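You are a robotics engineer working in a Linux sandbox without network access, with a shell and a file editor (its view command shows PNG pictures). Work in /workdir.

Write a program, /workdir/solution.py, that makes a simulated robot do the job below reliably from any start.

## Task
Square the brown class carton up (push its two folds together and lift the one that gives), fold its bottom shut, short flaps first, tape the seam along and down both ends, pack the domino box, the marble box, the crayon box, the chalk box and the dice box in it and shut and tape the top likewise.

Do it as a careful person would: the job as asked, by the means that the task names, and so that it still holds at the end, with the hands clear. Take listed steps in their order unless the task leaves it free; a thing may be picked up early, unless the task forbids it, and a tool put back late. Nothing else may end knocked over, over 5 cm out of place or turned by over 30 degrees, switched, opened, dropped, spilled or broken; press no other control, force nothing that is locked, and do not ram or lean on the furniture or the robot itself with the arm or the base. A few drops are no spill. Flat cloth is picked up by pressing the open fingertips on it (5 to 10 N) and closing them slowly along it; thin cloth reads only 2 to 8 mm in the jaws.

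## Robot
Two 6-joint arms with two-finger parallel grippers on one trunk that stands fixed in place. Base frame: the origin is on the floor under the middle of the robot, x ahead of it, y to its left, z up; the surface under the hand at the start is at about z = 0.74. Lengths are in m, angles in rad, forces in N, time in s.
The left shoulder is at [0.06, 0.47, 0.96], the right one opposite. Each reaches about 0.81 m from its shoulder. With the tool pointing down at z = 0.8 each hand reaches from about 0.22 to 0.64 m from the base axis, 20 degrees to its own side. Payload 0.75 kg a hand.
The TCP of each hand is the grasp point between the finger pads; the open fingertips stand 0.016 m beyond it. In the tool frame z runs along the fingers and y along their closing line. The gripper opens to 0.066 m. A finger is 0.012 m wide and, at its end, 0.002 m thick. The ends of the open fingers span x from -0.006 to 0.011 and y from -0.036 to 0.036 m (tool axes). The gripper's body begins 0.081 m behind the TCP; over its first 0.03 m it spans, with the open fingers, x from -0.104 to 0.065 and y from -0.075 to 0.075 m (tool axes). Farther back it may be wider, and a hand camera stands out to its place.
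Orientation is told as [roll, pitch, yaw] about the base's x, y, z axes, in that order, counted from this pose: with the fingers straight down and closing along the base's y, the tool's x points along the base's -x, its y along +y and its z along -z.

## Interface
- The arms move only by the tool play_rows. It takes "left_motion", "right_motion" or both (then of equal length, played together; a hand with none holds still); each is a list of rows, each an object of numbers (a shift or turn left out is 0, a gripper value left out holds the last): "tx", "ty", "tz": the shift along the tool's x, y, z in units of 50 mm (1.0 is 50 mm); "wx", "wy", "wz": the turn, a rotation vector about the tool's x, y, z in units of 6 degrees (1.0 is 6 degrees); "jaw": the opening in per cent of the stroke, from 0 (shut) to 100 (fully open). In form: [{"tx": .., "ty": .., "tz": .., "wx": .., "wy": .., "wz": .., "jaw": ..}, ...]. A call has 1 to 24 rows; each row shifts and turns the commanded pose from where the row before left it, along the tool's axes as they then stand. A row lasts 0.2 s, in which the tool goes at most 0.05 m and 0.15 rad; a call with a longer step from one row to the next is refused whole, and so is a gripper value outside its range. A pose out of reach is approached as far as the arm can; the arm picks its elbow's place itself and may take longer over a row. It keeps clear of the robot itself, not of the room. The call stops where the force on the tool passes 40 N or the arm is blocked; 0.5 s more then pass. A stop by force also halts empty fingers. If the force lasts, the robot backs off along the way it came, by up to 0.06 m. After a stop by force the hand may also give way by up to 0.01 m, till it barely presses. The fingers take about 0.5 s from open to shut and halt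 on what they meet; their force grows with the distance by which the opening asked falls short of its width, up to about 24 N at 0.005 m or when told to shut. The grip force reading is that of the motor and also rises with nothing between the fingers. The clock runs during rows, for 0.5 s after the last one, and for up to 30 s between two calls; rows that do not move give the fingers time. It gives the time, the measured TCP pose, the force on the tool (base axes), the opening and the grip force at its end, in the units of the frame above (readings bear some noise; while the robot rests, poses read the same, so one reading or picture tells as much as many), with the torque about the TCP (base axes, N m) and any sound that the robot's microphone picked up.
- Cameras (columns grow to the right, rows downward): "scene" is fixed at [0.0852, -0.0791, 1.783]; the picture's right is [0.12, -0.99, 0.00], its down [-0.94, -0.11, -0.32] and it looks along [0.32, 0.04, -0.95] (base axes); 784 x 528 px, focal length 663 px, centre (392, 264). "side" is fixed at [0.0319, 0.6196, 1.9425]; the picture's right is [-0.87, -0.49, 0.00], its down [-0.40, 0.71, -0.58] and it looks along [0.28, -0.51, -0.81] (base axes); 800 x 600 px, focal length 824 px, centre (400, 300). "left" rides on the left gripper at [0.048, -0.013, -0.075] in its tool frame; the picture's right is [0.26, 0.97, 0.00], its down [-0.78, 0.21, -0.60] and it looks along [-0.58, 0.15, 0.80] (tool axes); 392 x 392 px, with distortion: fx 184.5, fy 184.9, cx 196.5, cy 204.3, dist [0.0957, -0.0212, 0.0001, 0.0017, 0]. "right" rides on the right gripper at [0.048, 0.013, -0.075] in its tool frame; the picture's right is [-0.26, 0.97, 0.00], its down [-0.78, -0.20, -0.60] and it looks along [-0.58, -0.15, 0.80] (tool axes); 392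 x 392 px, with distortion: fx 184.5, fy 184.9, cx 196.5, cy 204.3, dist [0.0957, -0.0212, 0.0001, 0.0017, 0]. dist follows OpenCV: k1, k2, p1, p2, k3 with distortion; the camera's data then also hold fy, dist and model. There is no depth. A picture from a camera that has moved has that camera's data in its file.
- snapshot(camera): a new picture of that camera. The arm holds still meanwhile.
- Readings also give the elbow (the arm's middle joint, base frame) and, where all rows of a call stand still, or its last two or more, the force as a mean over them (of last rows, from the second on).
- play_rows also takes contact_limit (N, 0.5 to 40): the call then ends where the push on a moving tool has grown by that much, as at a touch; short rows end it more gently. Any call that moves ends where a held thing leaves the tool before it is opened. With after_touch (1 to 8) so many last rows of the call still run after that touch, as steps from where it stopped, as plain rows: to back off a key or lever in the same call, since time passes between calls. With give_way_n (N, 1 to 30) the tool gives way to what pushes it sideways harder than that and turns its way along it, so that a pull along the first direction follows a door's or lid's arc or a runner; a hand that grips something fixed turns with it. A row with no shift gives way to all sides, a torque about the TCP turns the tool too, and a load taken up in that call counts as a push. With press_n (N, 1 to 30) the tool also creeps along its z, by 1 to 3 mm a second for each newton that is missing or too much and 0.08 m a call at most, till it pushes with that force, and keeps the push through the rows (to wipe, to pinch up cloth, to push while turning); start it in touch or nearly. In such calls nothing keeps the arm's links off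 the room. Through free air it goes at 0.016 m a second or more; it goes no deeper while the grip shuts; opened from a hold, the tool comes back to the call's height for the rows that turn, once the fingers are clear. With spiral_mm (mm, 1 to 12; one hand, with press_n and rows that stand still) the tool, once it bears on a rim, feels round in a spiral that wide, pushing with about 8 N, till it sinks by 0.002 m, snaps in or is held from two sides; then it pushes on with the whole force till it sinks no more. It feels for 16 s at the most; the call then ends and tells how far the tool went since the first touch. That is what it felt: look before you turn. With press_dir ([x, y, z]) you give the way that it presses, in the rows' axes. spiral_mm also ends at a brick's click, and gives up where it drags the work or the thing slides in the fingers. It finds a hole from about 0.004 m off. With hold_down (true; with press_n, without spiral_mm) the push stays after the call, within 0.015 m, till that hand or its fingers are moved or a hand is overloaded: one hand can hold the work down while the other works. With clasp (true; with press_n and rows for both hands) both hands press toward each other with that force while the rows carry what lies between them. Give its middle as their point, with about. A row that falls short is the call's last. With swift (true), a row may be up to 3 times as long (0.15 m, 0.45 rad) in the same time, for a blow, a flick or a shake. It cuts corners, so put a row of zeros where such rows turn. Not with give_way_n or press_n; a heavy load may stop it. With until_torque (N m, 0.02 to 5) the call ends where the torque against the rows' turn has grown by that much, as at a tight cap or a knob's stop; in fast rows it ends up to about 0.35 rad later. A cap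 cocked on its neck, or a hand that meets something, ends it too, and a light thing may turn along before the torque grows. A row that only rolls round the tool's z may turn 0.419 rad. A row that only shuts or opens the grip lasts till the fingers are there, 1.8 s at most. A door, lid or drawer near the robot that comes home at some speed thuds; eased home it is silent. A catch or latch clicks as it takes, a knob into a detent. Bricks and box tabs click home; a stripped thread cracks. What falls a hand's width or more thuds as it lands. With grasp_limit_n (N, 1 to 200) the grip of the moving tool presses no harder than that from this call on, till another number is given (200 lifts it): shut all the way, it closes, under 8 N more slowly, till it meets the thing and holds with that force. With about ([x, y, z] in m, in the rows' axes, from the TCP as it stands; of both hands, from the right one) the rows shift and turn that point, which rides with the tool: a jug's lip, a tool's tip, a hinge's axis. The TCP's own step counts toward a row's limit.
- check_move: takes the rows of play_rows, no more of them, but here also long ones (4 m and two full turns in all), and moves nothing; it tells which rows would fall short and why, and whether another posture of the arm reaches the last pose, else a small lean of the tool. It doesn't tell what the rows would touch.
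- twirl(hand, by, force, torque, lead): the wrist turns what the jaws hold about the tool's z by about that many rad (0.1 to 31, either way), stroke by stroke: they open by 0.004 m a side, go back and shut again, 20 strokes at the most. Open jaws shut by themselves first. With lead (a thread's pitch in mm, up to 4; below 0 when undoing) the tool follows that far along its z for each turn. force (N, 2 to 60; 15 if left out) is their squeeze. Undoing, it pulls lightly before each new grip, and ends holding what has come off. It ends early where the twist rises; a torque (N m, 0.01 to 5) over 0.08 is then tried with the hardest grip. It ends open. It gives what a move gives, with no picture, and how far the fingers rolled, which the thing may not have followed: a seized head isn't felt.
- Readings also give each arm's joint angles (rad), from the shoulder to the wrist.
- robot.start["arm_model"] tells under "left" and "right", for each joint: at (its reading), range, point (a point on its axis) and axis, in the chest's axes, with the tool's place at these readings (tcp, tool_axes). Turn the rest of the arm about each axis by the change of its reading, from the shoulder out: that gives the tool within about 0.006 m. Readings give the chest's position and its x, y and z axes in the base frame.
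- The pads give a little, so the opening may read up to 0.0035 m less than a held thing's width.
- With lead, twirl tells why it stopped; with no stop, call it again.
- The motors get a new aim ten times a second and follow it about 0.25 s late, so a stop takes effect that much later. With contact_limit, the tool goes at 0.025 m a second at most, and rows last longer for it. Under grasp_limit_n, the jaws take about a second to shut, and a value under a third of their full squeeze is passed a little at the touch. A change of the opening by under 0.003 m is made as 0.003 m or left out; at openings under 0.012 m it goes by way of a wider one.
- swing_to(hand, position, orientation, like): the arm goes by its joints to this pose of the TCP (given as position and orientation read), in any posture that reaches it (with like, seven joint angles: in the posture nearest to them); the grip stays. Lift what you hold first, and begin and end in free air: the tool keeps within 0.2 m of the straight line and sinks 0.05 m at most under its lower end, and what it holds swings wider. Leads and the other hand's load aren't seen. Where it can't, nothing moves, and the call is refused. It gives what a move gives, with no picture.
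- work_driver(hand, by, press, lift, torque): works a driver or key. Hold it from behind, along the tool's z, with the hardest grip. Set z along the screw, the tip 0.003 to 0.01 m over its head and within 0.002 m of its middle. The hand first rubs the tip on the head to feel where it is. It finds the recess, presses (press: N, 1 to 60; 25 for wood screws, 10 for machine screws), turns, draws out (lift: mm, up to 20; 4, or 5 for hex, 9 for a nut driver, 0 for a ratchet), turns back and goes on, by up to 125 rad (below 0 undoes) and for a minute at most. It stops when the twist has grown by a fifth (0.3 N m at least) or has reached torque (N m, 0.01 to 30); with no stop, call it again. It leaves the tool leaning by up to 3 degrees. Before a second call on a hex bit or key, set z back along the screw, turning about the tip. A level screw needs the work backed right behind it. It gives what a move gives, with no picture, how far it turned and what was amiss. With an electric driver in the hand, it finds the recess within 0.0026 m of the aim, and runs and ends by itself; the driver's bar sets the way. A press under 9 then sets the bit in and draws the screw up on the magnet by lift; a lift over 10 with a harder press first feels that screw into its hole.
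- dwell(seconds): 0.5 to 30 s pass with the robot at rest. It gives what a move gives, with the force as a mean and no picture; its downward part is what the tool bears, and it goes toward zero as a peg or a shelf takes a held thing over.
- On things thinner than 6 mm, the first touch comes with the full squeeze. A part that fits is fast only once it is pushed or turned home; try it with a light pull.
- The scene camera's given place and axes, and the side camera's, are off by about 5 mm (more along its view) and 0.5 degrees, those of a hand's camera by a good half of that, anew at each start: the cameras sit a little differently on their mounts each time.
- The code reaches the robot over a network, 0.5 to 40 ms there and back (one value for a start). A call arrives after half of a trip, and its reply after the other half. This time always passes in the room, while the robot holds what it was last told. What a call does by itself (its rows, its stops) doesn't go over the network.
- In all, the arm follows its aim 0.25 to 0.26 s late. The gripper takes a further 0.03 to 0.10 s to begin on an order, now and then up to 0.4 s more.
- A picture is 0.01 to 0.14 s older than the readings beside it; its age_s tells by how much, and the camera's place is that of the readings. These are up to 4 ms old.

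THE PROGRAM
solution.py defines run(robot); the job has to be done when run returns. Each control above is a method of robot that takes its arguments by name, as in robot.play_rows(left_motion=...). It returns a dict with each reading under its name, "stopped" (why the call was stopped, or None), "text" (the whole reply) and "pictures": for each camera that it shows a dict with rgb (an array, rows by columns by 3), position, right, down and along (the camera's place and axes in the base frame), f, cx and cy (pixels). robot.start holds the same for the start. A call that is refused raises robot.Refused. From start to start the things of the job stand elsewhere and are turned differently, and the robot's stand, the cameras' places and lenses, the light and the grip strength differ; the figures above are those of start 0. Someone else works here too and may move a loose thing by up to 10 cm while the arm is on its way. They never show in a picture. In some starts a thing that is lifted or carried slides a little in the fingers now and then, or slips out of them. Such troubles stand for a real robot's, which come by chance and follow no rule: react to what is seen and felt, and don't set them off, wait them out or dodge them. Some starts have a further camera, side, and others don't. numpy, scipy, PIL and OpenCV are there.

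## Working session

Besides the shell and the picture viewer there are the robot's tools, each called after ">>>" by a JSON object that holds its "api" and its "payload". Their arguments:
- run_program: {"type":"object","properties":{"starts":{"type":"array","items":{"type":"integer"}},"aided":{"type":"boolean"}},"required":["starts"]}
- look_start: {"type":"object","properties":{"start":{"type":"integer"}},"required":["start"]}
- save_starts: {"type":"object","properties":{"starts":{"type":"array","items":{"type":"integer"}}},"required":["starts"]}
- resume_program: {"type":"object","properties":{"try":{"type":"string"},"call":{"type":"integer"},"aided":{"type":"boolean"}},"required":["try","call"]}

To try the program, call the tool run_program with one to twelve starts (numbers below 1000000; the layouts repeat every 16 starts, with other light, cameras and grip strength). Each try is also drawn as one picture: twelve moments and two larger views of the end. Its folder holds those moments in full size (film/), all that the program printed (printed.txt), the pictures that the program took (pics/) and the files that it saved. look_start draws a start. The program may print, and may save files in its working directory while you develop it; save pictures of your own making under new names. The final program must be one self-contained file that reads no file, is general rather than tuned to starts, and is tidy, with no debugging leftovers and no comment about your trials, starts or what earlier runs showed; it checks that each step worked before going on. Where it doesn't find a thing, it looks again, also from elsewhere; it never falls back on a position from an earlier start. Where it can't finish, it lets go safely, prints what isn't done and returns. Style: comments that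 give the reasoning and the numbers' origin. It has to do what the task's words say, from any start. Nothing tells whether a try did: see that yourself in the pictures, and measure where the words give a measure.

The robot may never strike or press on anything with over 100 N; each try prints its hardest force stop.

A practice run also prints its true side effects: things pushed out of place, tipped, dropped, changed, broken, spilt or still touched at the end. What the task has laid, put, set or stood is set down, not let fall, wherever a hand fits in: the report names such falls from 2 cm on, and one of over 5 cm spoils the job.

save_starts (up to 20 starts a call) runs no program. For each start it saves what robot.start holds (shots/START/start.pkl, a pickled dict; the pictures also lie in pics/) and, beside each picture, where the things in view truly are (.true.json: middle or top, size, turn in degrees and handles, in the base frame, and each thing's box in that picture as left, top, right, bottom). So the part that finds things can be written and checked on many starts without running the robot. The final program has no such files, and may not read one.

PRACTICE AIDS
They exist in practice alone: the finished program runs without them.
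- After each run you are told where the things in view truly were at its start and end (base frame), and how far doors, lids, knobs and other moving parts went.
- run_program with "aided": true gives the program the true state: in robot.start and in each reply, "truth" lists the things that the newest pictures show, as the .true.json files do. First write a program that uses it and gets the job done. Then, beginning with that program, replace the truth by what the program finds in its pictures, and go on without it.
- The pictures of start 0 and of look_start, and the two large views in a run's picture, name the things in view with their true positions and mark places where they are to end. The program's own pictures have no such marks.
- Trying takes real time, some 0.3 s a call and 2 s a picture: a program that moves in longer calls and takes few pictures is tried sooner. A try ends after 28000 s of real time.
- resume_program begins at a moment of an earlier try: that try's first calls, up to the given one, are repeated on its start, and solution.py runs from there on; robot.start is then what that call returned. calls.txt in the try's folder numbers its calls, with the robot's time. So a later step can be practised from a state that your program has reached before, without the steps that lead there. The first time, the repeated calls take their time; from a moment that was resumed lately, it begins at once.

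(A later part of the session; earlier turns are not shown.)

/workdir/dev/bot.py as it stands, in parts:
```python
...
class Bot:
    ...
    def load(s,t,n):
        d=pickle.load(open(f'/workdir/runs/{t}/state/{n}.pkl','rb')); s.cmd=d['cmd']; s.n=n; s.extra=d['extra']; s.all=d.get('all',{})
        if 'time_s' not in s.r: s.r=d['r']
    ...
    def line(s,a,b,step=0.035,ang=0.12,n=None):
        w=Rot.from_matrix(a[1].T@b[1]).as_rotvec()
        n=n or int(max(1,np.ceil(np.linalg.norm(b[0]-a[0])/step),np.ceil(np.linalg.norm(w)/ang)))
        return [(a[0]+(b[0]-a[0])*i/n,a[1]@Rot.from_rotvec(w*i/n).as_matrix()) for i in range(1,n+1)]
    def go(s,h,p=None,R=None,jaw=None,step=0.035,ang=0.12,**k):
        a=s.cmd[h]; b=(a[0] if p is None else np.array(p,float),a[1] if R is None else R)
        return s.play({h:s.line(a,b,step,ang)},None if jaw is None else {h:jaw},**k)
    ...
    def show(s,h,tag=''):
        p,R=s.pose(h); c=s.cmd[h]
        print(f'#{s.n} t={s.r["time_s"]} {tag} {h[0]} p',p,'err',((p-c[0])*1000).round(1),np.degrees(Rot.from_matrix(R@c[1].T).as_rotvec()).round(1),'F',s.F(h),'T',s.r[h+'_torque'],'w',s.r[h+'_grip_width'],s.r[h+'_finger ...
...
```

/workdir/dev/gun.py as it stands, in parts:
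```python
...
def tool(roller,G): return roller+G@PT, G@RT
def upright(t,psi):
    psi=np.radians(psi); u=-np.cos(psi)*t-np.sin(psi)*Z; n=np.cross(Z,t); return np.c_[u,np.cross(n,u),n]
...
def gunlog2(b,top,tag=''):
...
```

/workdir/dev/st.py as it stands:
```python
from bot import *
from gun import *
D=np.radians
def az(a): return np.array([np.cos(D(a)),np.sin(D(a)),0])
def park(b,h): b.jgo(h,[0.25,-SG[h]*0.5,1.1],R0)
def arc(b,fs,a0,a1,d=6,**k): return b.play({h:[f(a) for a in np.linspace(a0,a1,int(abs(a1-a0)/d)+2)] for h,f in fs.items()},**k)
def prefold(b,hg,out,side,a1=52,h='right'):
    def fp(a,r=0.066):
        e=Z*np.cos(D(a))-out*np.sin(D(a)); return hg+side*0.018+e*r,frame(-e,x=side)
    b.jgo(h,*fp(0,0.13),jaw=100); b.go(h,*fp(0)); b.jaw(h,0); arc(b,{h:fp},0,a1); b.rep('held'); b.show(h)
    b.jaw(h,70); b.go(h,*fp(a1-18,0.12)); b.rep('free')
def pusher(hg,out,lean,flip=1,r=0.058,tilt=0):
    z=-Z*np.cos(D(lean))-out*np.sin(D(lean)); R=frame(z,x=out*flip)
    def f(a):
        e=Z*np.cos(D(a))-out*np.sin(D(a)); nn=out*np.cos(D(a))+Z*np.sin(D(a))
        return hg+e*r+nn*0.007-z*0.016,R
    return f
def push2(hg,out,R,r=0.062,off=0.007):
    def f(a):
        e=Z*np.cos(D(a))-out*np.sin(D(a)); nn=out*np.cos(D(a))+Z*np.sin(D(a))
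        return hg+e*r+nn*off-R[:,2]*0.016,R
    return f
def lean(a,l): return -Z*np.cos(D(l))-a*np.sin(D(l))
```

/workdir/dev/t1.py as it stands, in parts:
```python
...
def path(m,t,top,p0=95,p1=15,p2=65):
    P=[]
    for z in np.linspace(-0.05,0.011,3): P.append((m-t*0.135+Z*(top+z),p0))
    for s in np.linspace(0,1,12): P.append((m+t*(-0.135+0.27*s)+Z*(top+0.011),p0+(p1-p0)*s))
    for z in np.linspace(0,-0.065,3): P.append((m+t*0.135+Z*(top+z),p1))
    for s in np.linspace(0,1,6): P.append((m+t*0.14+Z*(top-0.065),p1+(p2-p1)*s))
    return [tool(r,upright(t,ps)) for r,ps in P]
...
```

>>> {"api": "resume_program", "payload": {"try": "051_start0", "call": 314, "aided": true}}

```text
start 0: the program ran to its end; ended at 663 s after 53 calls; force stops 0; side effects: class gun is still touched; picture: runs/052_start0/film.png
truly, at the start (base frame, m): brown class carton middle [0.387, -0.092, 0.742], turned -76.0 degrees; domino box middle [0.543, 0.148, 0.767], turned 0.0 degrees; brown class carton inside top [0.344, -0.103, 0.828], turned -76.0 degrees; marble box middle [0.41, 0.13, 0.768], turned -7.0 degrees; crayon box middle [0.422, 0.299, 0.763], turned -5.0 degrees; chalk box middle [0.549, 0.248, 0.762], turned 2.0 degrees; dice box middle [0.419, 0.213, 0.765], turned -1.0 degrees; brown class carton left bottom flap middle [0.292, -0.079, 0.749], turned to 0.0 degrees (shut 90.0, open 0.0); brown class carton front bottom flap middle [0.296, -0.114, 0.742], turned to 0.0 degrees (shut 90.0, open 0.0); brown class carton left wall middle [0.379, -0.058, 0.749], turned to 2.0 degrees (shut 90.0, open 0.0); goods board middle [0.485, 0.211, 0.744], turned -93.0 degrees; brown class carton back bottom flap middle [0.337, -0.279, 0.752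], turned to 0.0 degrees (shut 90.0, open 0.0); brown class carton back wall middle [0.428, -0.257, 0.752], turned to 178.0 degrees (shut 90.0, open 0.0); brown class carton left top flap middle [0.466, -0.036, 0.749], turned to 0.0 degrees (shut 90.0, open 0.0); brown class carton front top flap middle [0.479, -0.07, 0.742], turned to 0.0 degrees (shut 90.0, open 0.0); brown class carton back top flap middle [0.519, -0.234, 0.752], turned to 0.0 degrees (shut 90.0, open 0.0)
truly, at the end (base frame, m): brown class carton middle [0.341, -0.23, 0.876], turned -28.0 degrees; domino box middle [0.543, 0.148, 0.767], turned 0.0 degrees; brown class carton inside top [0.382, -0.153, 0.921], turned -28.0 degrees; marble box middle [0.4, 0.163, 0.768], turned -19.0 degrees; crayon box middle [0.422, 0.299, 0.763], turned -5.0 degrees; chalk box middle [0.549, 0.248, 0.762], turned 2.0 degrees; dice box middle [0.42, 0.216, 0.765], turned -5.0 degrees; blue tape gun middle [0.388, -0.162, 1.159], turned 152.0 degrees; brown class carton back bottom flap middle [0.408, -0.118, 0.927], turned to 90.2 degrees (shut 90.0, open 0.0); brown class carton front bottom flap middle [0.362, -0.192, 0.927], turned to 90.2 degrees (shut 90.0, open 0.0); brown class carton right bottom flap middle [0.455, -0.19, 0.923], turned to 89.9 degrees (shut 90.0, open 0.0); brown class carton left bottom flap middle [0.314, -0.12, 0.923], turned to 89.9 degrees (shut 90.0, open 0.0); brown class carton back wall middle [0.428, -0.08, 0.876], turned to 92.3 degrees (shut 90.0, open 0.0); brown class carton right wall middle [0.492, -0.212, 0.876], turned to 87.7 degrees (shut 90.0, open 0.0); brown class carton left wall middle [0.277, -0.098, 0.876], turned to 87.7 degrees (shut 90.0, open 0.0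)
truly, parts that move: brown class carton left bottom flap turns from 90 (shut) to 0 (open) degrees: 0 at the start, 0 to 90 on the way, 89.9 at the end; brown class carton front bottom flap turns from 90 (shut) to 0 (open) degrees: 0 at the start, 0 to 90.3 on the way, 90.2 at the end; brown class carton left wall turns from 90 (shut) to 0 (open) degrees: 2 at the start, 2 to 87.7 on the way, 87.7 at the end; brown class carton back bottom flap turns from 90 (shut) to 0 (open) degrees: 0 at the start, 0 to 90.3 on the way, 90.2 at the end; brown class carton back wall turns from 90 (shut) to 0 (open) degrees: 178 at the start, 92.3 to 178 on the way, 92.3 at the end; brown class carton left top flap turns from 90 (shut) to 0 (open) degrees: 0 at the start, 0 to 0.5 on the way, 0.4 at the end; brown class carton front top flap turns from 90 (shut) to 0 (open) degrees: 0 at the start, 0 to 0 on the way, 0 at the end; brown class carton back top flap turns from 90 (shut) to 0 (open) degrees: 0 at the start, 0 to 15.1 on the way, 7.5 at the end
   !! 315 heard: rip, rip, rip
   !! 319 heard: snap
   !! 321 heard: rip
322 15 m [ 0.382 -0.153] -28 read [-107.  -10.   22.] F [0.9 0.2 2.5] true [-115.   -1.   14.] psi 13
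   !! 323 heard: rip
324 15 m [ 0.382 -0.153] -28 read [-85.  -5.  19.] F [-1.2  2.3  0.8] true [-94.   3.  11.] psi 13
   !! 328 heard: rip
329 25 m [ 0.382 -0.153] -28 read [-108.  -12.   23.] F [1.5 0.1 2.8] true [-113.   -5.   12.] psi 24
   !! 330 heard: rip
331 25 m [ 0.382 -0.153] -28 read [-85.  -5.  21.] F [-0.6  0.6  2.2] true [-92.  -0.  12.] psi 23
   !! 335 heard: rip
336 35 m [ 0.382 -0.153] -28 read [-110.   -8.   23.] F [ 1.1 -0.4  3.1] true [-112.   -4.   12.] psi 34
   !! 337 heard: rip
338 35 m [ 0.382 -0.153] -28 read [-88.  -3.  22.] F [-0.8 -2.   1.6] true [-91.  -2.  12.] psi 33
   !! 342 heard: rip
343 45 m [ 0.382 -0.153] -28 read [-110.   -4.   20.] F [ 1.2 -1.5  4.9] true [-113.   -8.   12.] psi 43
   !! 344 heard: rip
345 45 m [ 0.382 -0.153] -28 read [-90.   3.  18.] F [-0.5 -2.7  2.8] true [-97.  -3.  13.] psi 41
   !! 347 heard: snap
   !! 349 heard: rip
350 125 m [ 0.382 -0.153] -28 read [51.  5. 10.] F [-2.9 -2.9  3. ] true [60. -1. 13.] psi 130
   !! 351 heard: rip
352 125 m [ 0.382 -0.153] -28 read [75.  7. 10.] F [-2.9 -2.7  2. ] true [83.  2. 12.] psi 130
   !! 353 heard: snap
   !! 356 heard: rip
357 115 m [ 0.382 -0.153] -28 read [53.  5. 11.] F [-2.2 -3.3  3.3] true [62.  2. 13.] psi 120
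   !! 358 heard: rip
359 115 m [ 0.382 -0.153] -28 read [76.  4. 10.] F [-2.  -2.   1.9] true [86.  2. 13.] psi 120
   !! 360 heard: snap
   !! 363 heard: rip
364 105 m [ 0.382 -0.153] -28 read [51.  1. 13.] F [-1.5 -2.4  4.3] true [59. -0. 12.] psi 109
   !! 365 heard: rip
366 105 m [ 0.382 -0.153] -28 read [76.  1. 12.] F [-2.2 -1.8  5. ] true [85.  0. 12.] psi 110
   !! 367 heard: snap
```

```bash
cd /workdir; ls runs/051_start0/film; python - <<'E'
import cv2
im=cv2.imread('runs/051_start0/film.png'); print(im.shape); h=im.shape[0]; cv2.imwrite('v/m.png',im[int(h*0.55):])
E
```

```text
00_594s.png
01_594s.png
02_594s.png
03_615s.png
04_615s.png
05_615s.png
06_615s.png
07_615s.png
08_615s.png
09_615s.png
10_615s.png
11_615s.png
(1000, 1280, 3)
```

View /workdir/v/m.png

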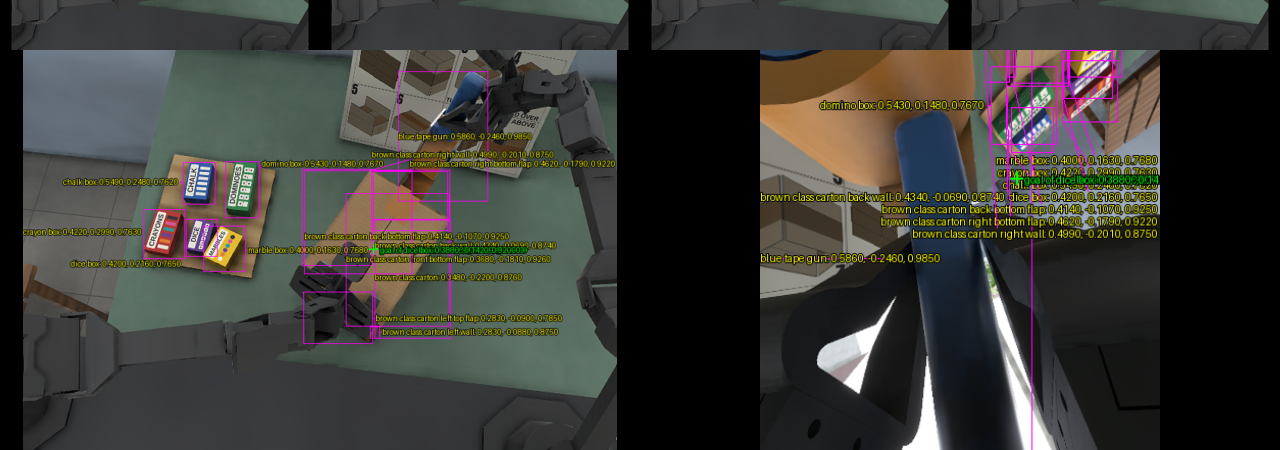

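```bash
cd /workdir; cat > solution.py <<'E'
import sys; sys.path.insert(0,'/workdir/dev')
from st import *
def run(robot):
    b=Bot(robot); b.load('039_start0',308); top=0.928
    m=np.array([0.391,-0.144,0]); u=az(-27.1); t=-u; h='right'; nl=np.cross(Z,t); n=-nl
    P=lambda s,z,psi,l=0.0:tool(m+t*s+Z*(top+z)+nl*l,upright(t,psi))
    l=0.002
    for s,z,ps in [(-0.15,-0.02,105),(-0.125,-0.02,105),(-0.11,-0.02,105),(-0.10,-0.02,105),(-0.09,-0.02,105),(-0.09,-0.01,105),(-0.09,0,105),(-0.09,0.008,105),(-0.09,0.016,105),(-0.09,0.02,95)]:
        b.go(h,*P(s,z,ps,l),step=0.004,ang=0.06); r=gunlog2(b,top,(s,z))
        if r: l-=0.7*r[2][1]
    b.show('left')
E
python dev/dry.py
```

```text
[] dry ok
```

>>> {"api": "resume_program", "payload": {"try": "039_start0", "call": 308, "aided": true}}

```text
start 0: the program ran to its end; ended at 609 s after 20 calls; force stops 0; side effects: class carton back bottom is still touched; class carton front bottom is still touched; class gun is still touched; picture: runs/053_start0/film.png
truly, at the start (base frame, m): brown class carton middle [0.387, -0.092, 0.742], turned -76.0 degrees; domino box middle [0.543, 0.148, 0.767], turned 0.0 degrees; brown class carton inside top [0.344, -0.103, 0.828], turned -76.0 degrees; marble box middle [0.41, 0.13, 0.768], turned -7.0 degrees; crayon box middle [0.422, 0.299, 0.763], turned -5.0 degrees; chalk box middle [0.549, 0.248, 0.762], turned 2.0 degrees; dice box middle [0.419, 0.213, 0.765], turned -1.0 degrees; brown class carton left bottom flap middle [0.292, -0.079, 0.749], turned to 0.0 degrees (shut 90.0, open 0.0); brown class carton front bottom flap middle [0.296, -0.114, 0.742], turned to 0.0 degrees (shut 90.0, open 0.0); brown class carton left wall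 middle [0.379, -0.058, 0.749], turned to 2.0 degrees (shut 90.0, open 0.0); goods board middle [0.485, 0.211, 0.744], turned -93.0 degrees; brown class carton back bottom flap middle [0.337, -0.279, 0.752], turned to 0.0 degrees (shut 90.0, open 0.0); brown class carton back wall middle [0.428, -0.257, 0.752], turned to 178.0 degrees (shut 90.0, open 0.0); brown class carton left top flap middle [0.466, -0.036, 0.749], turned to 0.0 degrees (shut 90.0, open 0.0); brown class carton front top flap middle [0.479, -0.07, 0.742], turned to 0.0 degrees (shut 90.0, open 0.0); brown class carton back top flap middle [0.519, -0.234, 0.752], turned to 0.0 degrees (shut 90.0, open 0.0)
truly, at the end (base frame, m): brown class carton middle [0.348, -0.22, 0.876], turned -27.0 degrees; domino box middle [0.543, 0.148, 0.767], turned 0.0 degrees; brown class carton inside top [0.388, -0.142, 0.92], turned -27.0 degrees; marble box middle [0.4, 0.163, 0.768], turned -19.0 degrees; crayon box middle [0.422, 0.299, 0.763], turned -5.0 degrees; chalk box middle [0.549, 0.248, 0.762], turned 2.0 degrees; dice box middle [0.42, 0.216, 0.765], turned -5.0 degrees; brown class carton left bottom flap middle [0.321, -0.109, 0.922], turned to 90.0 degrees (shut 90.0, open 0.0); brown class carton left wall middle [0.283, -0.088, 0.875], turned to 87.7 degrees (shut 90.0, open 0.0); brown class carton front bottom flap middle [0.368, -0.181, 0.928], turned to 88.2 degrees (shut 90.0, open 0.0); blue tape gun middle [0.551, -0.231, 1.058], turned 29.0 degrees; brown class carton back bottom flap middle [0.414, -0.106, 0.925], turned to 90.3 degrees (shut 90.0, open 0.0); brown class carton back wall middle [0.434, -0.069, 0.874], turned to 92.3 degrees (shut 90.0, open 0.0); brown class carton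 left top flap middle [0.282, -0.09, 0.785], turned to 0.4 degrees (shut 90.0, open 0.0); brown class carton right bottom flap middle [0.462, -0.179, 0.922], turned to 90.0 degrees (shut 90.0, open 0.0); brown class carton back top flap middle [0.428, -0.08, 0.781], turned to 15.0 degrees (shut 90.0, open 0.0)
truly, parts that move: brown class carton left bottom flap turns from 90 (shut) to 0 (open) degrees: 0 at the start, 0 to 90 on the way, 90 at the end; brown class carton front bottom flap turns from 90 (shut) to 0 (open) degrees: 0 at the start, 0 to 88.2 on the way, 88.2 at the end; brown class carton left wall turns from 90 (shut) to 0 (open) degrees: 2 at the start, 2 to 87.7 on the way, 87.7 at the end; brown class carton back bottom flap turns from 90 (shut) to 0 (open) degrees: 0 at the start, 0 to 90.3 on the way, 90.3 at the end; brown class carton back wall turns from 90 (shut) to 0 (open) degrees: 178 at the start, 92.3 to 178 on the way, 92.3 at the end; brown class carton left top flap turns from 90 (shut) to 0 (open) degrees: 0 at the start, 0 to 0.5 on the way, 0.4 at the end; brown class carton front top flap turns from 90 (shut) to 0 (open) degrees: 0 at the start, 0 to 0 on the way, 0 at the end; brown class carton back top flap turns from 90 (shut) to 0 (open) degrees: 0 at the start, 0 to 15.1 on the way, 15 at the end
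310 (-0.15, -0.02) m [ 0.389 -0.142] -27 read [-151.    7.  -33.] F [ 4.4  3.7 -6.4] true [-150.   -4.  -36.] psi 105
312 (-0.125, -0.02) m [ 0.388 -0.142] -27 read [-138.   14.  -46.] F [-6.9 -4.7 -2.5] true [-139.    4.  -50.] psi 105
314 (-0.11, -0.02) m [ 0.388 -0.142] -27 read [-133.   15.  -45.] F [-9.5 -3.2 -2.8] true [-140.    4.  -52.] psi 102
316 (-0.1, -0.02) m [ 0.388 -0.142] -27 read [-126.   13.  -46.] F [-8.9 -3.5 -3.1] true [-140.    1.  -55.] psi 100
318 (-0.09, -0.02) m [ 0.388 -0.142] -27 read [-119.   12.  -46.] F [-9.3 -3.2 -1.8] true [-139.    2.  -58.] psi 98
   !! 319 heard: rip
320 (-0.09, -0.01) m [ 0.388 -0.142] -27 read [-119.   13.  -38.] F [-3.7  1.5 -6.9] true [-139.    1.  -51.] psi 97
   !! 321 heard: rip
322 (-0.09, 0) m [ 0.388 -0.142] -27 read [-120.   12.  -27.] F [-3.5  1.9 -6.9] true [-139.    1.  -39.] psi 97
324 (-0.09, 0.008) m [ 0.388 -0.142] -27 read [-120.   12.  -17.] F [-3.1  1.9 -5.4] true [-139.   -2.  -29.] psi 97
326 (-0.09, 0.016) m [ 0.388 -0.142] -27 read [-120.   12.   -9.] F [-3.   1.2 -7. ] true [-140.    0.  -21.] psi 97
   !! 327 heard: rip
328 (-0.09, 0.02) m [ 0.388 -0.142] -27 read [-118.   11.   -4.] F [-8.2 -3.3 -2.8] true [-140.   -0.  -13.] psi 88
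#328 t=609.3  l p [ 0.32  -0.103  0.943] err [-1.9 -5.6 29.2] [-2.2 -2.2 -0.7] F [-2.4  1.2 12.4] T [0.12, -0.06, 0.02] w 0.0655 0.0
```

```bash
cd /workdir; python - <<'E'
import pickle
for n in range(310,329,2):
    r=pickle.load(open(f'runs/053_start0/state/{n}.pkl','rb'))['r']; print(n,r['right_grip_width'],r['right_torque'],end=' | ')
E
echo; for r in 006 007 013 014; do echo == $r; grep -v '!!' runs/${r}_start0/printed.txt | sed -e 's/ T \[.*//' -e 's/b[bt]f=[-0-9.]* //g' -e 's/f[bt]f=[-0-9.]* //g' | cut -c1-125 | head -22; done; sed -n 4,30p runs/013_start0/solution.py
```

```text
310 0.0219 [0.01, -0.07, -0.03] | 312 0.0219 [-0.16, -0.35, 0.01] | 314 0.022 [-0.27, -0.52, -0.02] | 316 0.0224 [-0.31, -0.53, 0.04] | 318 0.0234 [-0.3, -0.75, -0.04] | 320 0.0234 [-0.3, -0.79, -0.09] | 322 0.0234 [-0.32, -0.79, -0.05] | 324 0.0234 [-0.34, -0.85, -0.09] | 326 0.0234 [-0.33, -0.9, -0.11] | 328 0.0234 [-0.38, -0.57, 0.02] | 
== 006
#26 t=19.3  l p [0.367 0.034 0.757] err [9.8 7.  6. ] [ 0.3 -0.4 -0.3] F [-3.3 10.7 11.3]
#26 t=19.3  r p [ 0.457 -0.379  0.803] err [  4.  -21.8  -6.9] [-0.1 -0.  -0.4] F [ 3.7 -9.3 -1.5]
bw=162.4 lbf=0 ltf=0 lw=17.6
#28 t=20.5  l p [0.367 0.034 0.757] err [9.8 7.  6. ] [ 0.3 -0.4 -0.3] F [-3.9 10.  12.8]
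#28 t=20.5  r p [ 0.453 -0.37   0.829] err [  3.5 -24.8  -6.9] [-0.3  0.2 -0.5] F [ 1.3 -9.4 -0.1]
bw=153.1 lbf=0 ltf=0 lw=26.9
#30 t=21.6  l p [0.367 0.034 0.757] err [9.9 7.  6. ] [ 0.3 -0.4 -0.3] F [-3.1  9.9 12.2]
#30 t=21.6  r p [ 0.452 -0.357  0.852] err [  5.7 -27.   -5.9] [-0.4 -0.1 -0.7] F [  1.7 -10.7   3.6]
bw=143.6 lbf=0 ltf=0 lw=36.4
#32 t=23.8  l p [0.365 0.039 0.767] err [10.1  2.5  5.9] [ 0.9 -2.9 -0.9] F [-2.1  7.2  7.5]
#32 t=23.8  r p [ 0.449 -0.345  0.853] err [  2.9 -15.6  -4.9] [-0.3  0.2 -0.3] F [ 1.2 -8.8  2.5]
bw=141 lbf=0 ltf=0 lw=39
#34 t=25.0  l p [0.365 0.039 0.768] err [10.3  2.4  6.4] [ 0.4 -2.9 -0.9] F [-1.2  6.2  9.1]
#34 t=25.0  r p [ 0.445 -0.329  0.874] err [  4.5 -20.4  -4.8] [-0.3  0.3 -0.6] F [-0.3 -9.2  3.9]
bw=131.8 lbf=0 ltf=0 lw=48.2 rbf=-0
#36 t=26.3  l p [0.365 0.039 0.768] err [10.6  2.6  6.4] [ 0.3 -2.9 -0.8] F [-0.8  5.   7.3]
#36 t=26.3  r p [ 0.438 -0.291  0.897] err [  5.4 -15.8   0.5] [-0.2 -0.2 -0.5] F [-1.9 -8.6  9.1]
bw=114.5 lbf=0 ltf=0 lw=65.5 rbf=-0
#38 t=27.7  l p [0.365 0.04  0.767] err [10.7  2.9  6.3] [ 0.3 -2.9 -0.8] F [-2.3  5.6 10.6]
#38 t=27.7  r p [ 0.428 -0.245  0.913] err [ 4.6 -6.5  8.3] [ 0.6 -0.5 -0.8] F [-0.4 -4.6  9.6]
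bw=97 lbf=0 ltf=0 lw=83 rbf=-0
#40 t=28.8  l p [0.365 0.039 0.768] err [10.1  2.1  6.8] [ 0.2 -2.9 -0.8] F [0.7 3.  6.8]
== 007
43 bw=94 lbf=0 ltf=0 lw=86 rbf=-0 rtf=-0 rw=86 [0.4, -0.106, 0.92] [ 3.  -0.1  0.4]
45 bw=103.2 lbf=0 ltf=0 lw=76.8 rbf=-0 rtf=-0 rw=76.8 [0.406, -0.132, 0.915] [2.7 0.3 0.7]
47 bw=112.1 lbf=0 ltf=0 lw=67.9 rbf=-0 rtf=-0 rw=67.9 [0.411, -0.155, 0.907] [ 3.  -0.6 -0.1]
49 bw=121 lbf=0 ltf=0 lw=59 rbf=-0 rtf=-0 rw=59 [0.418, -0.177, 0.895] [ 0.9 -1.2  0.9]
51 bw=120.8 lbf=0 ltf=0 lw=59.2 rbf=-0 rtf=-0 rw=59.2 [0.417, -0.178, 0.894] [ 0.24 -0.85  0.94]
54 bw=91.2 lbf=0 ltf=0 lw=88.8 rbf=-0 rtf=-0 rw=88.8 [0.398, -0.096, 0.923] [-0.6 -2.3 -0.8]
56 bw=91.2 lbf=0 ltf=0 lw=88.8 rbf=-0 rtf=-0 rw=88.8 [0.4, -0.059, 0.943] [-1.9 -3.3  0.7]
58 bw=107 lbf=0 ltf=0 lw=73 rbf=-0 rtf=-0 rw=73 [0.407, -0.053, 0.97] [-2.4 -9.7  3.6]
60 bw=114.4 lbf=0 ltf=0 lw=65.6 rbf=0.4 rtf=-0 rw=65.6 [0.405, -0.093, 0.956] [ 3.8  1.3 -1.8]
62 bw=117.9 lbf=0 ltf=0 lw=62.1 rbf=0.7 rtf=-0 rw=62.1 [0.416, -0.141, 0.923] [ 2.1  1.6 -0.9]
64 bw=117.9 lbf=0 ltf=0 lw=62.1 rbf=0.7 rtf=-0 rw=62.1 [0.416, -0.141, 0.923] [ 2.27  0.25 -0.74]
== 013
109 m [ 0.378 -0.136] L,W 0.243 0.1739 yaw -89.3 bw=104.6 lbf=1.1 lw=75.4 rbf=0.1 rtf=0.8 rw=75.4
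113  bw=104.6 lbf=1.1 lw=75.4 rbf=0.1 rtf=0.8 rw=75.4 [0.462, -0.156, 0.876]
#114 t=115.2  l p [ 0.29  -0.029  0.995] err [-1.4  1.3  9.5] [-0.8 -0.9  0.1] F [0.35 0.13 1.96]
#114 t=115.2  r p [ 0.464 -0.234  0.984] err [ 0.6  1.9 -1.1] [ 0.  -0.2  0.5] F [ 0.26 -0.09  1.23]
116 90 bw=93.2 lbf=1.1 lw=86.8 rbf=0.1 rtf=0.8 rw=86.8 [0.464, -0.14, 0.876]
#116 t=116.4  l p [ 0.291 -0.047  0.994] err [1.4 4.3 9.2] [-1.  -0.9  0.2] F [-1.4  3.7  1.2]
#116 t=116.4  r p [ 0.467 -0.219  0.983] err [ 1.8 -5.  -2.1] [ 0.  -0.2  0.4] F [-3.1 -3.6  3.9]
118 110 bw=72.4 lbf=1.1 lw=107.6 rbf=0.1 rtf=0.8 rw=107.6 [0.46, -0.109, 0.876]
120 130 bw=52.1 lbf=1.1 lw=127.9 rbf=0.1 rtf=0.8 rw=127.9 [0.444, -0.085, 0.876]
122 145 bw=45 lbf=0.5 lw=135 rbf=0.1 rw=135 [0.438, -0.078, 0.876]
Traceback (most recent call last):
  File "solution.py", line 20, in run
    pl,pr=poses(np.radians(t)); b.both((pl,RL),(pr,RR),step=0.01); b.rep(t)
                                ~~~~~~^^^^^^^^^^^^^^^^^^^^^^^^^^^
  File "/workdir/dev/bot.py", line 106, in both
    return s.play({'left':s.line(s.cmd['left'],l,n=n),'right':s.line(s.cmd['right'],r,n=n)},**k)
           ~~~~~~^^^^^^^^^^^^^^^^^^^^^^^^^^^^^^^^^^^^^^^^^^^^^^^^^^^^^^^^^^^^^^^^^^^^^^^^^^^^^^^
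  File "/workdir/dev/bot.py", line 42, in play
== 014
127  bw=89.1 lbf=0 lw=90.9 rbf=0.1 rw=90.9 [0.465, -0.146, 0.877]
130  bw=91.4 lbf=0 ltf=0 lw=88.6 rbf=0.1 rw=88.6 [0.461, -0.147, 0.879]
132  bw=91.4 lbf=0 ltf=0 lw=88.6 rbf=0.1 rw=88.6 [0.461, -0.147, 0.879]
135 m [ 0.378 -0.153] L,W 0.2431 0.174 yaw -88.1 bw=91.4 lbf=0 ltf=0 lw=88.6 rbf=0.1 rw=88.6
140 -20 bw=90.4 lbf=0 lw=89.6 rbf=-17.6 rtf=-0 rw=89.6 [0.466, -0.147, 0.876]
#140 t=175.4  r p [ 0.382 -0.293  0.981] err [-0.4  1.  -1.9] [-0.4  0.2  0.8] F [-0.1 -0.9  6.8]
142 -40 bw=91.6 lbf=0 lw=88.4 rbf=-36.1 rtf=-0 rw=88.4 [0.468, -0.15, 0.876]
#142 t=176.6  r p [ 0.381 -0.31   0.97 ] err [-1.3  2.3 -1.8] [-0.7 -0.2  0.2] F [-1.  -0.3  1.5]
144  bw=94.3 lbf=0 lw=85.7 rbf=-14.2 rtf=-0 rw=85.7 [0.468, -0.158, 0.876]
146  lbf=0 ltf=0 lw=83.9 rbf=-14.4 rtf=-0 rw=83.9 None
    b=Bot(robot); b.load('011_start0',97); h='right'
    b.by(h,-Z*0.115); b.jaw(h,0); b.by(h,Z*0.025)
    R=Rz(np.radians(65))@b.cmd[h][1]
    b.go(h,[0.39,-0.02,b.cmd[h][0][2]],R,step=0.02); b.by(h,-Z*0.027,step=0.01); b.jaw(h,100); b.by(h,Z*0.03); b.go(h,b.cmd[h][0]+Z*0.07-Y*0.01,Rx(0.45)@R)
    b.go(h,[0.35,-0.4,1.1],R0)
    m,u,d,th=b.stand(); n=np.cross(Z,u)
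    def poses(th):
        d=u*np.cos(th)+n*np.sin(th)
        return m-0.087*d-0.085*u+Z*0.985, m+0.087*d+0.08*u+Z*0.985
    # the front wall is the one near the robot
    RL=frame(-Z*0.87+u*0.5,x=-u); RR=frame(-Z*0.97-u*0.25,x=u)
    pl,pr=poses(th)
    b.jgo('left',pl+Z*0.08,RL); b.jgo('right',pr+Z*0.08,RR)
    b.both((pl,RL),(pr,RR)); b.rep(); b.play({k:[b.cmd[k]] for k in H},{'left':0,'right':0}); b.show('left'); b.show('right')
    b.extra=dict(m=m,u=u,n=n,RL=RL,RR=RR)
    for t in (90,110,130,145,155,140,120,100,90):
        pl,pr=poses(np.radians(t)); b.both((pl,RL),(pr,RR),step=0.01); b.rep(t)
        if t in (90,155): b.show('left'); b.show('right')
    b.play({k:[b.cmd[k]] for k in H},{'left':100,'right':100})
    b.both((pl+Z*0.1,RL),(pr+Z*0.1,RR)); b.stand()
```

```bash
cd /workdir; cat > dev/t4.py <<'E'
import sys,glob,json; sys.path.insert(0,'dev')
from kin import *; from cam import *
# top-down rectified scene pictures of all layouts with the stations drawn in
ims=[]; k=330
xs=np.arange(0.9,0.1,-1/k); ys=np.arange(0.45,-0.75,-1/k); P=np.stack([*np.meshgrid(xs,ys,indexing='ij'),np.full((len(xs),len(ys)),0.745)],-1)
def uv(p): return (int((0.45-p[1])*k),int((0.9-p[0])*k))
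for s in range(16):
    c=load(f'shots/{s}/pics/000_scene.png'); m=c.px(P).astype(np.float32); im=cv2.remap(c.rgb[:,:,::-1].copy(),m[...,0],m[...,1],1)
    for mm,col in (((0.39,-0.14),(0,0,255)),((0.39,-0.30),(255,255,0))):
        u=np.array([np.cos(-0.52),np.sin(-0.52)]); n=np.array([-u[1],u[0]])
        cv2.polylines(im,[np.array([uv(mm+a*0.1215*u+b*0.087*n) for a,b in ((1,1),(1,-1),(-1,-1),(-1,1))])],True,col,1)
    cv2.circle(im,uv((0.32,-0.04)),3,(0,255,255),-1); cv2.line(im,uv((0.6,0.45)),uv((0.6,-0.75)),(255,0,255),1); cv2.line(im,uv((0.2,0.45)),uv((0.2,-0.75)),(255,0,255),1)
    cv2.putText(im,str(s),(3,18),0,0.6,(0,255,255),2); ims.append(im)
cv2.imwrite('v/m.png',np.vstack([np.hstack(ims[i:i+4]) for i in range(0,16,4)]))
E
python dev/t4.py
```

```text
(no output)
```

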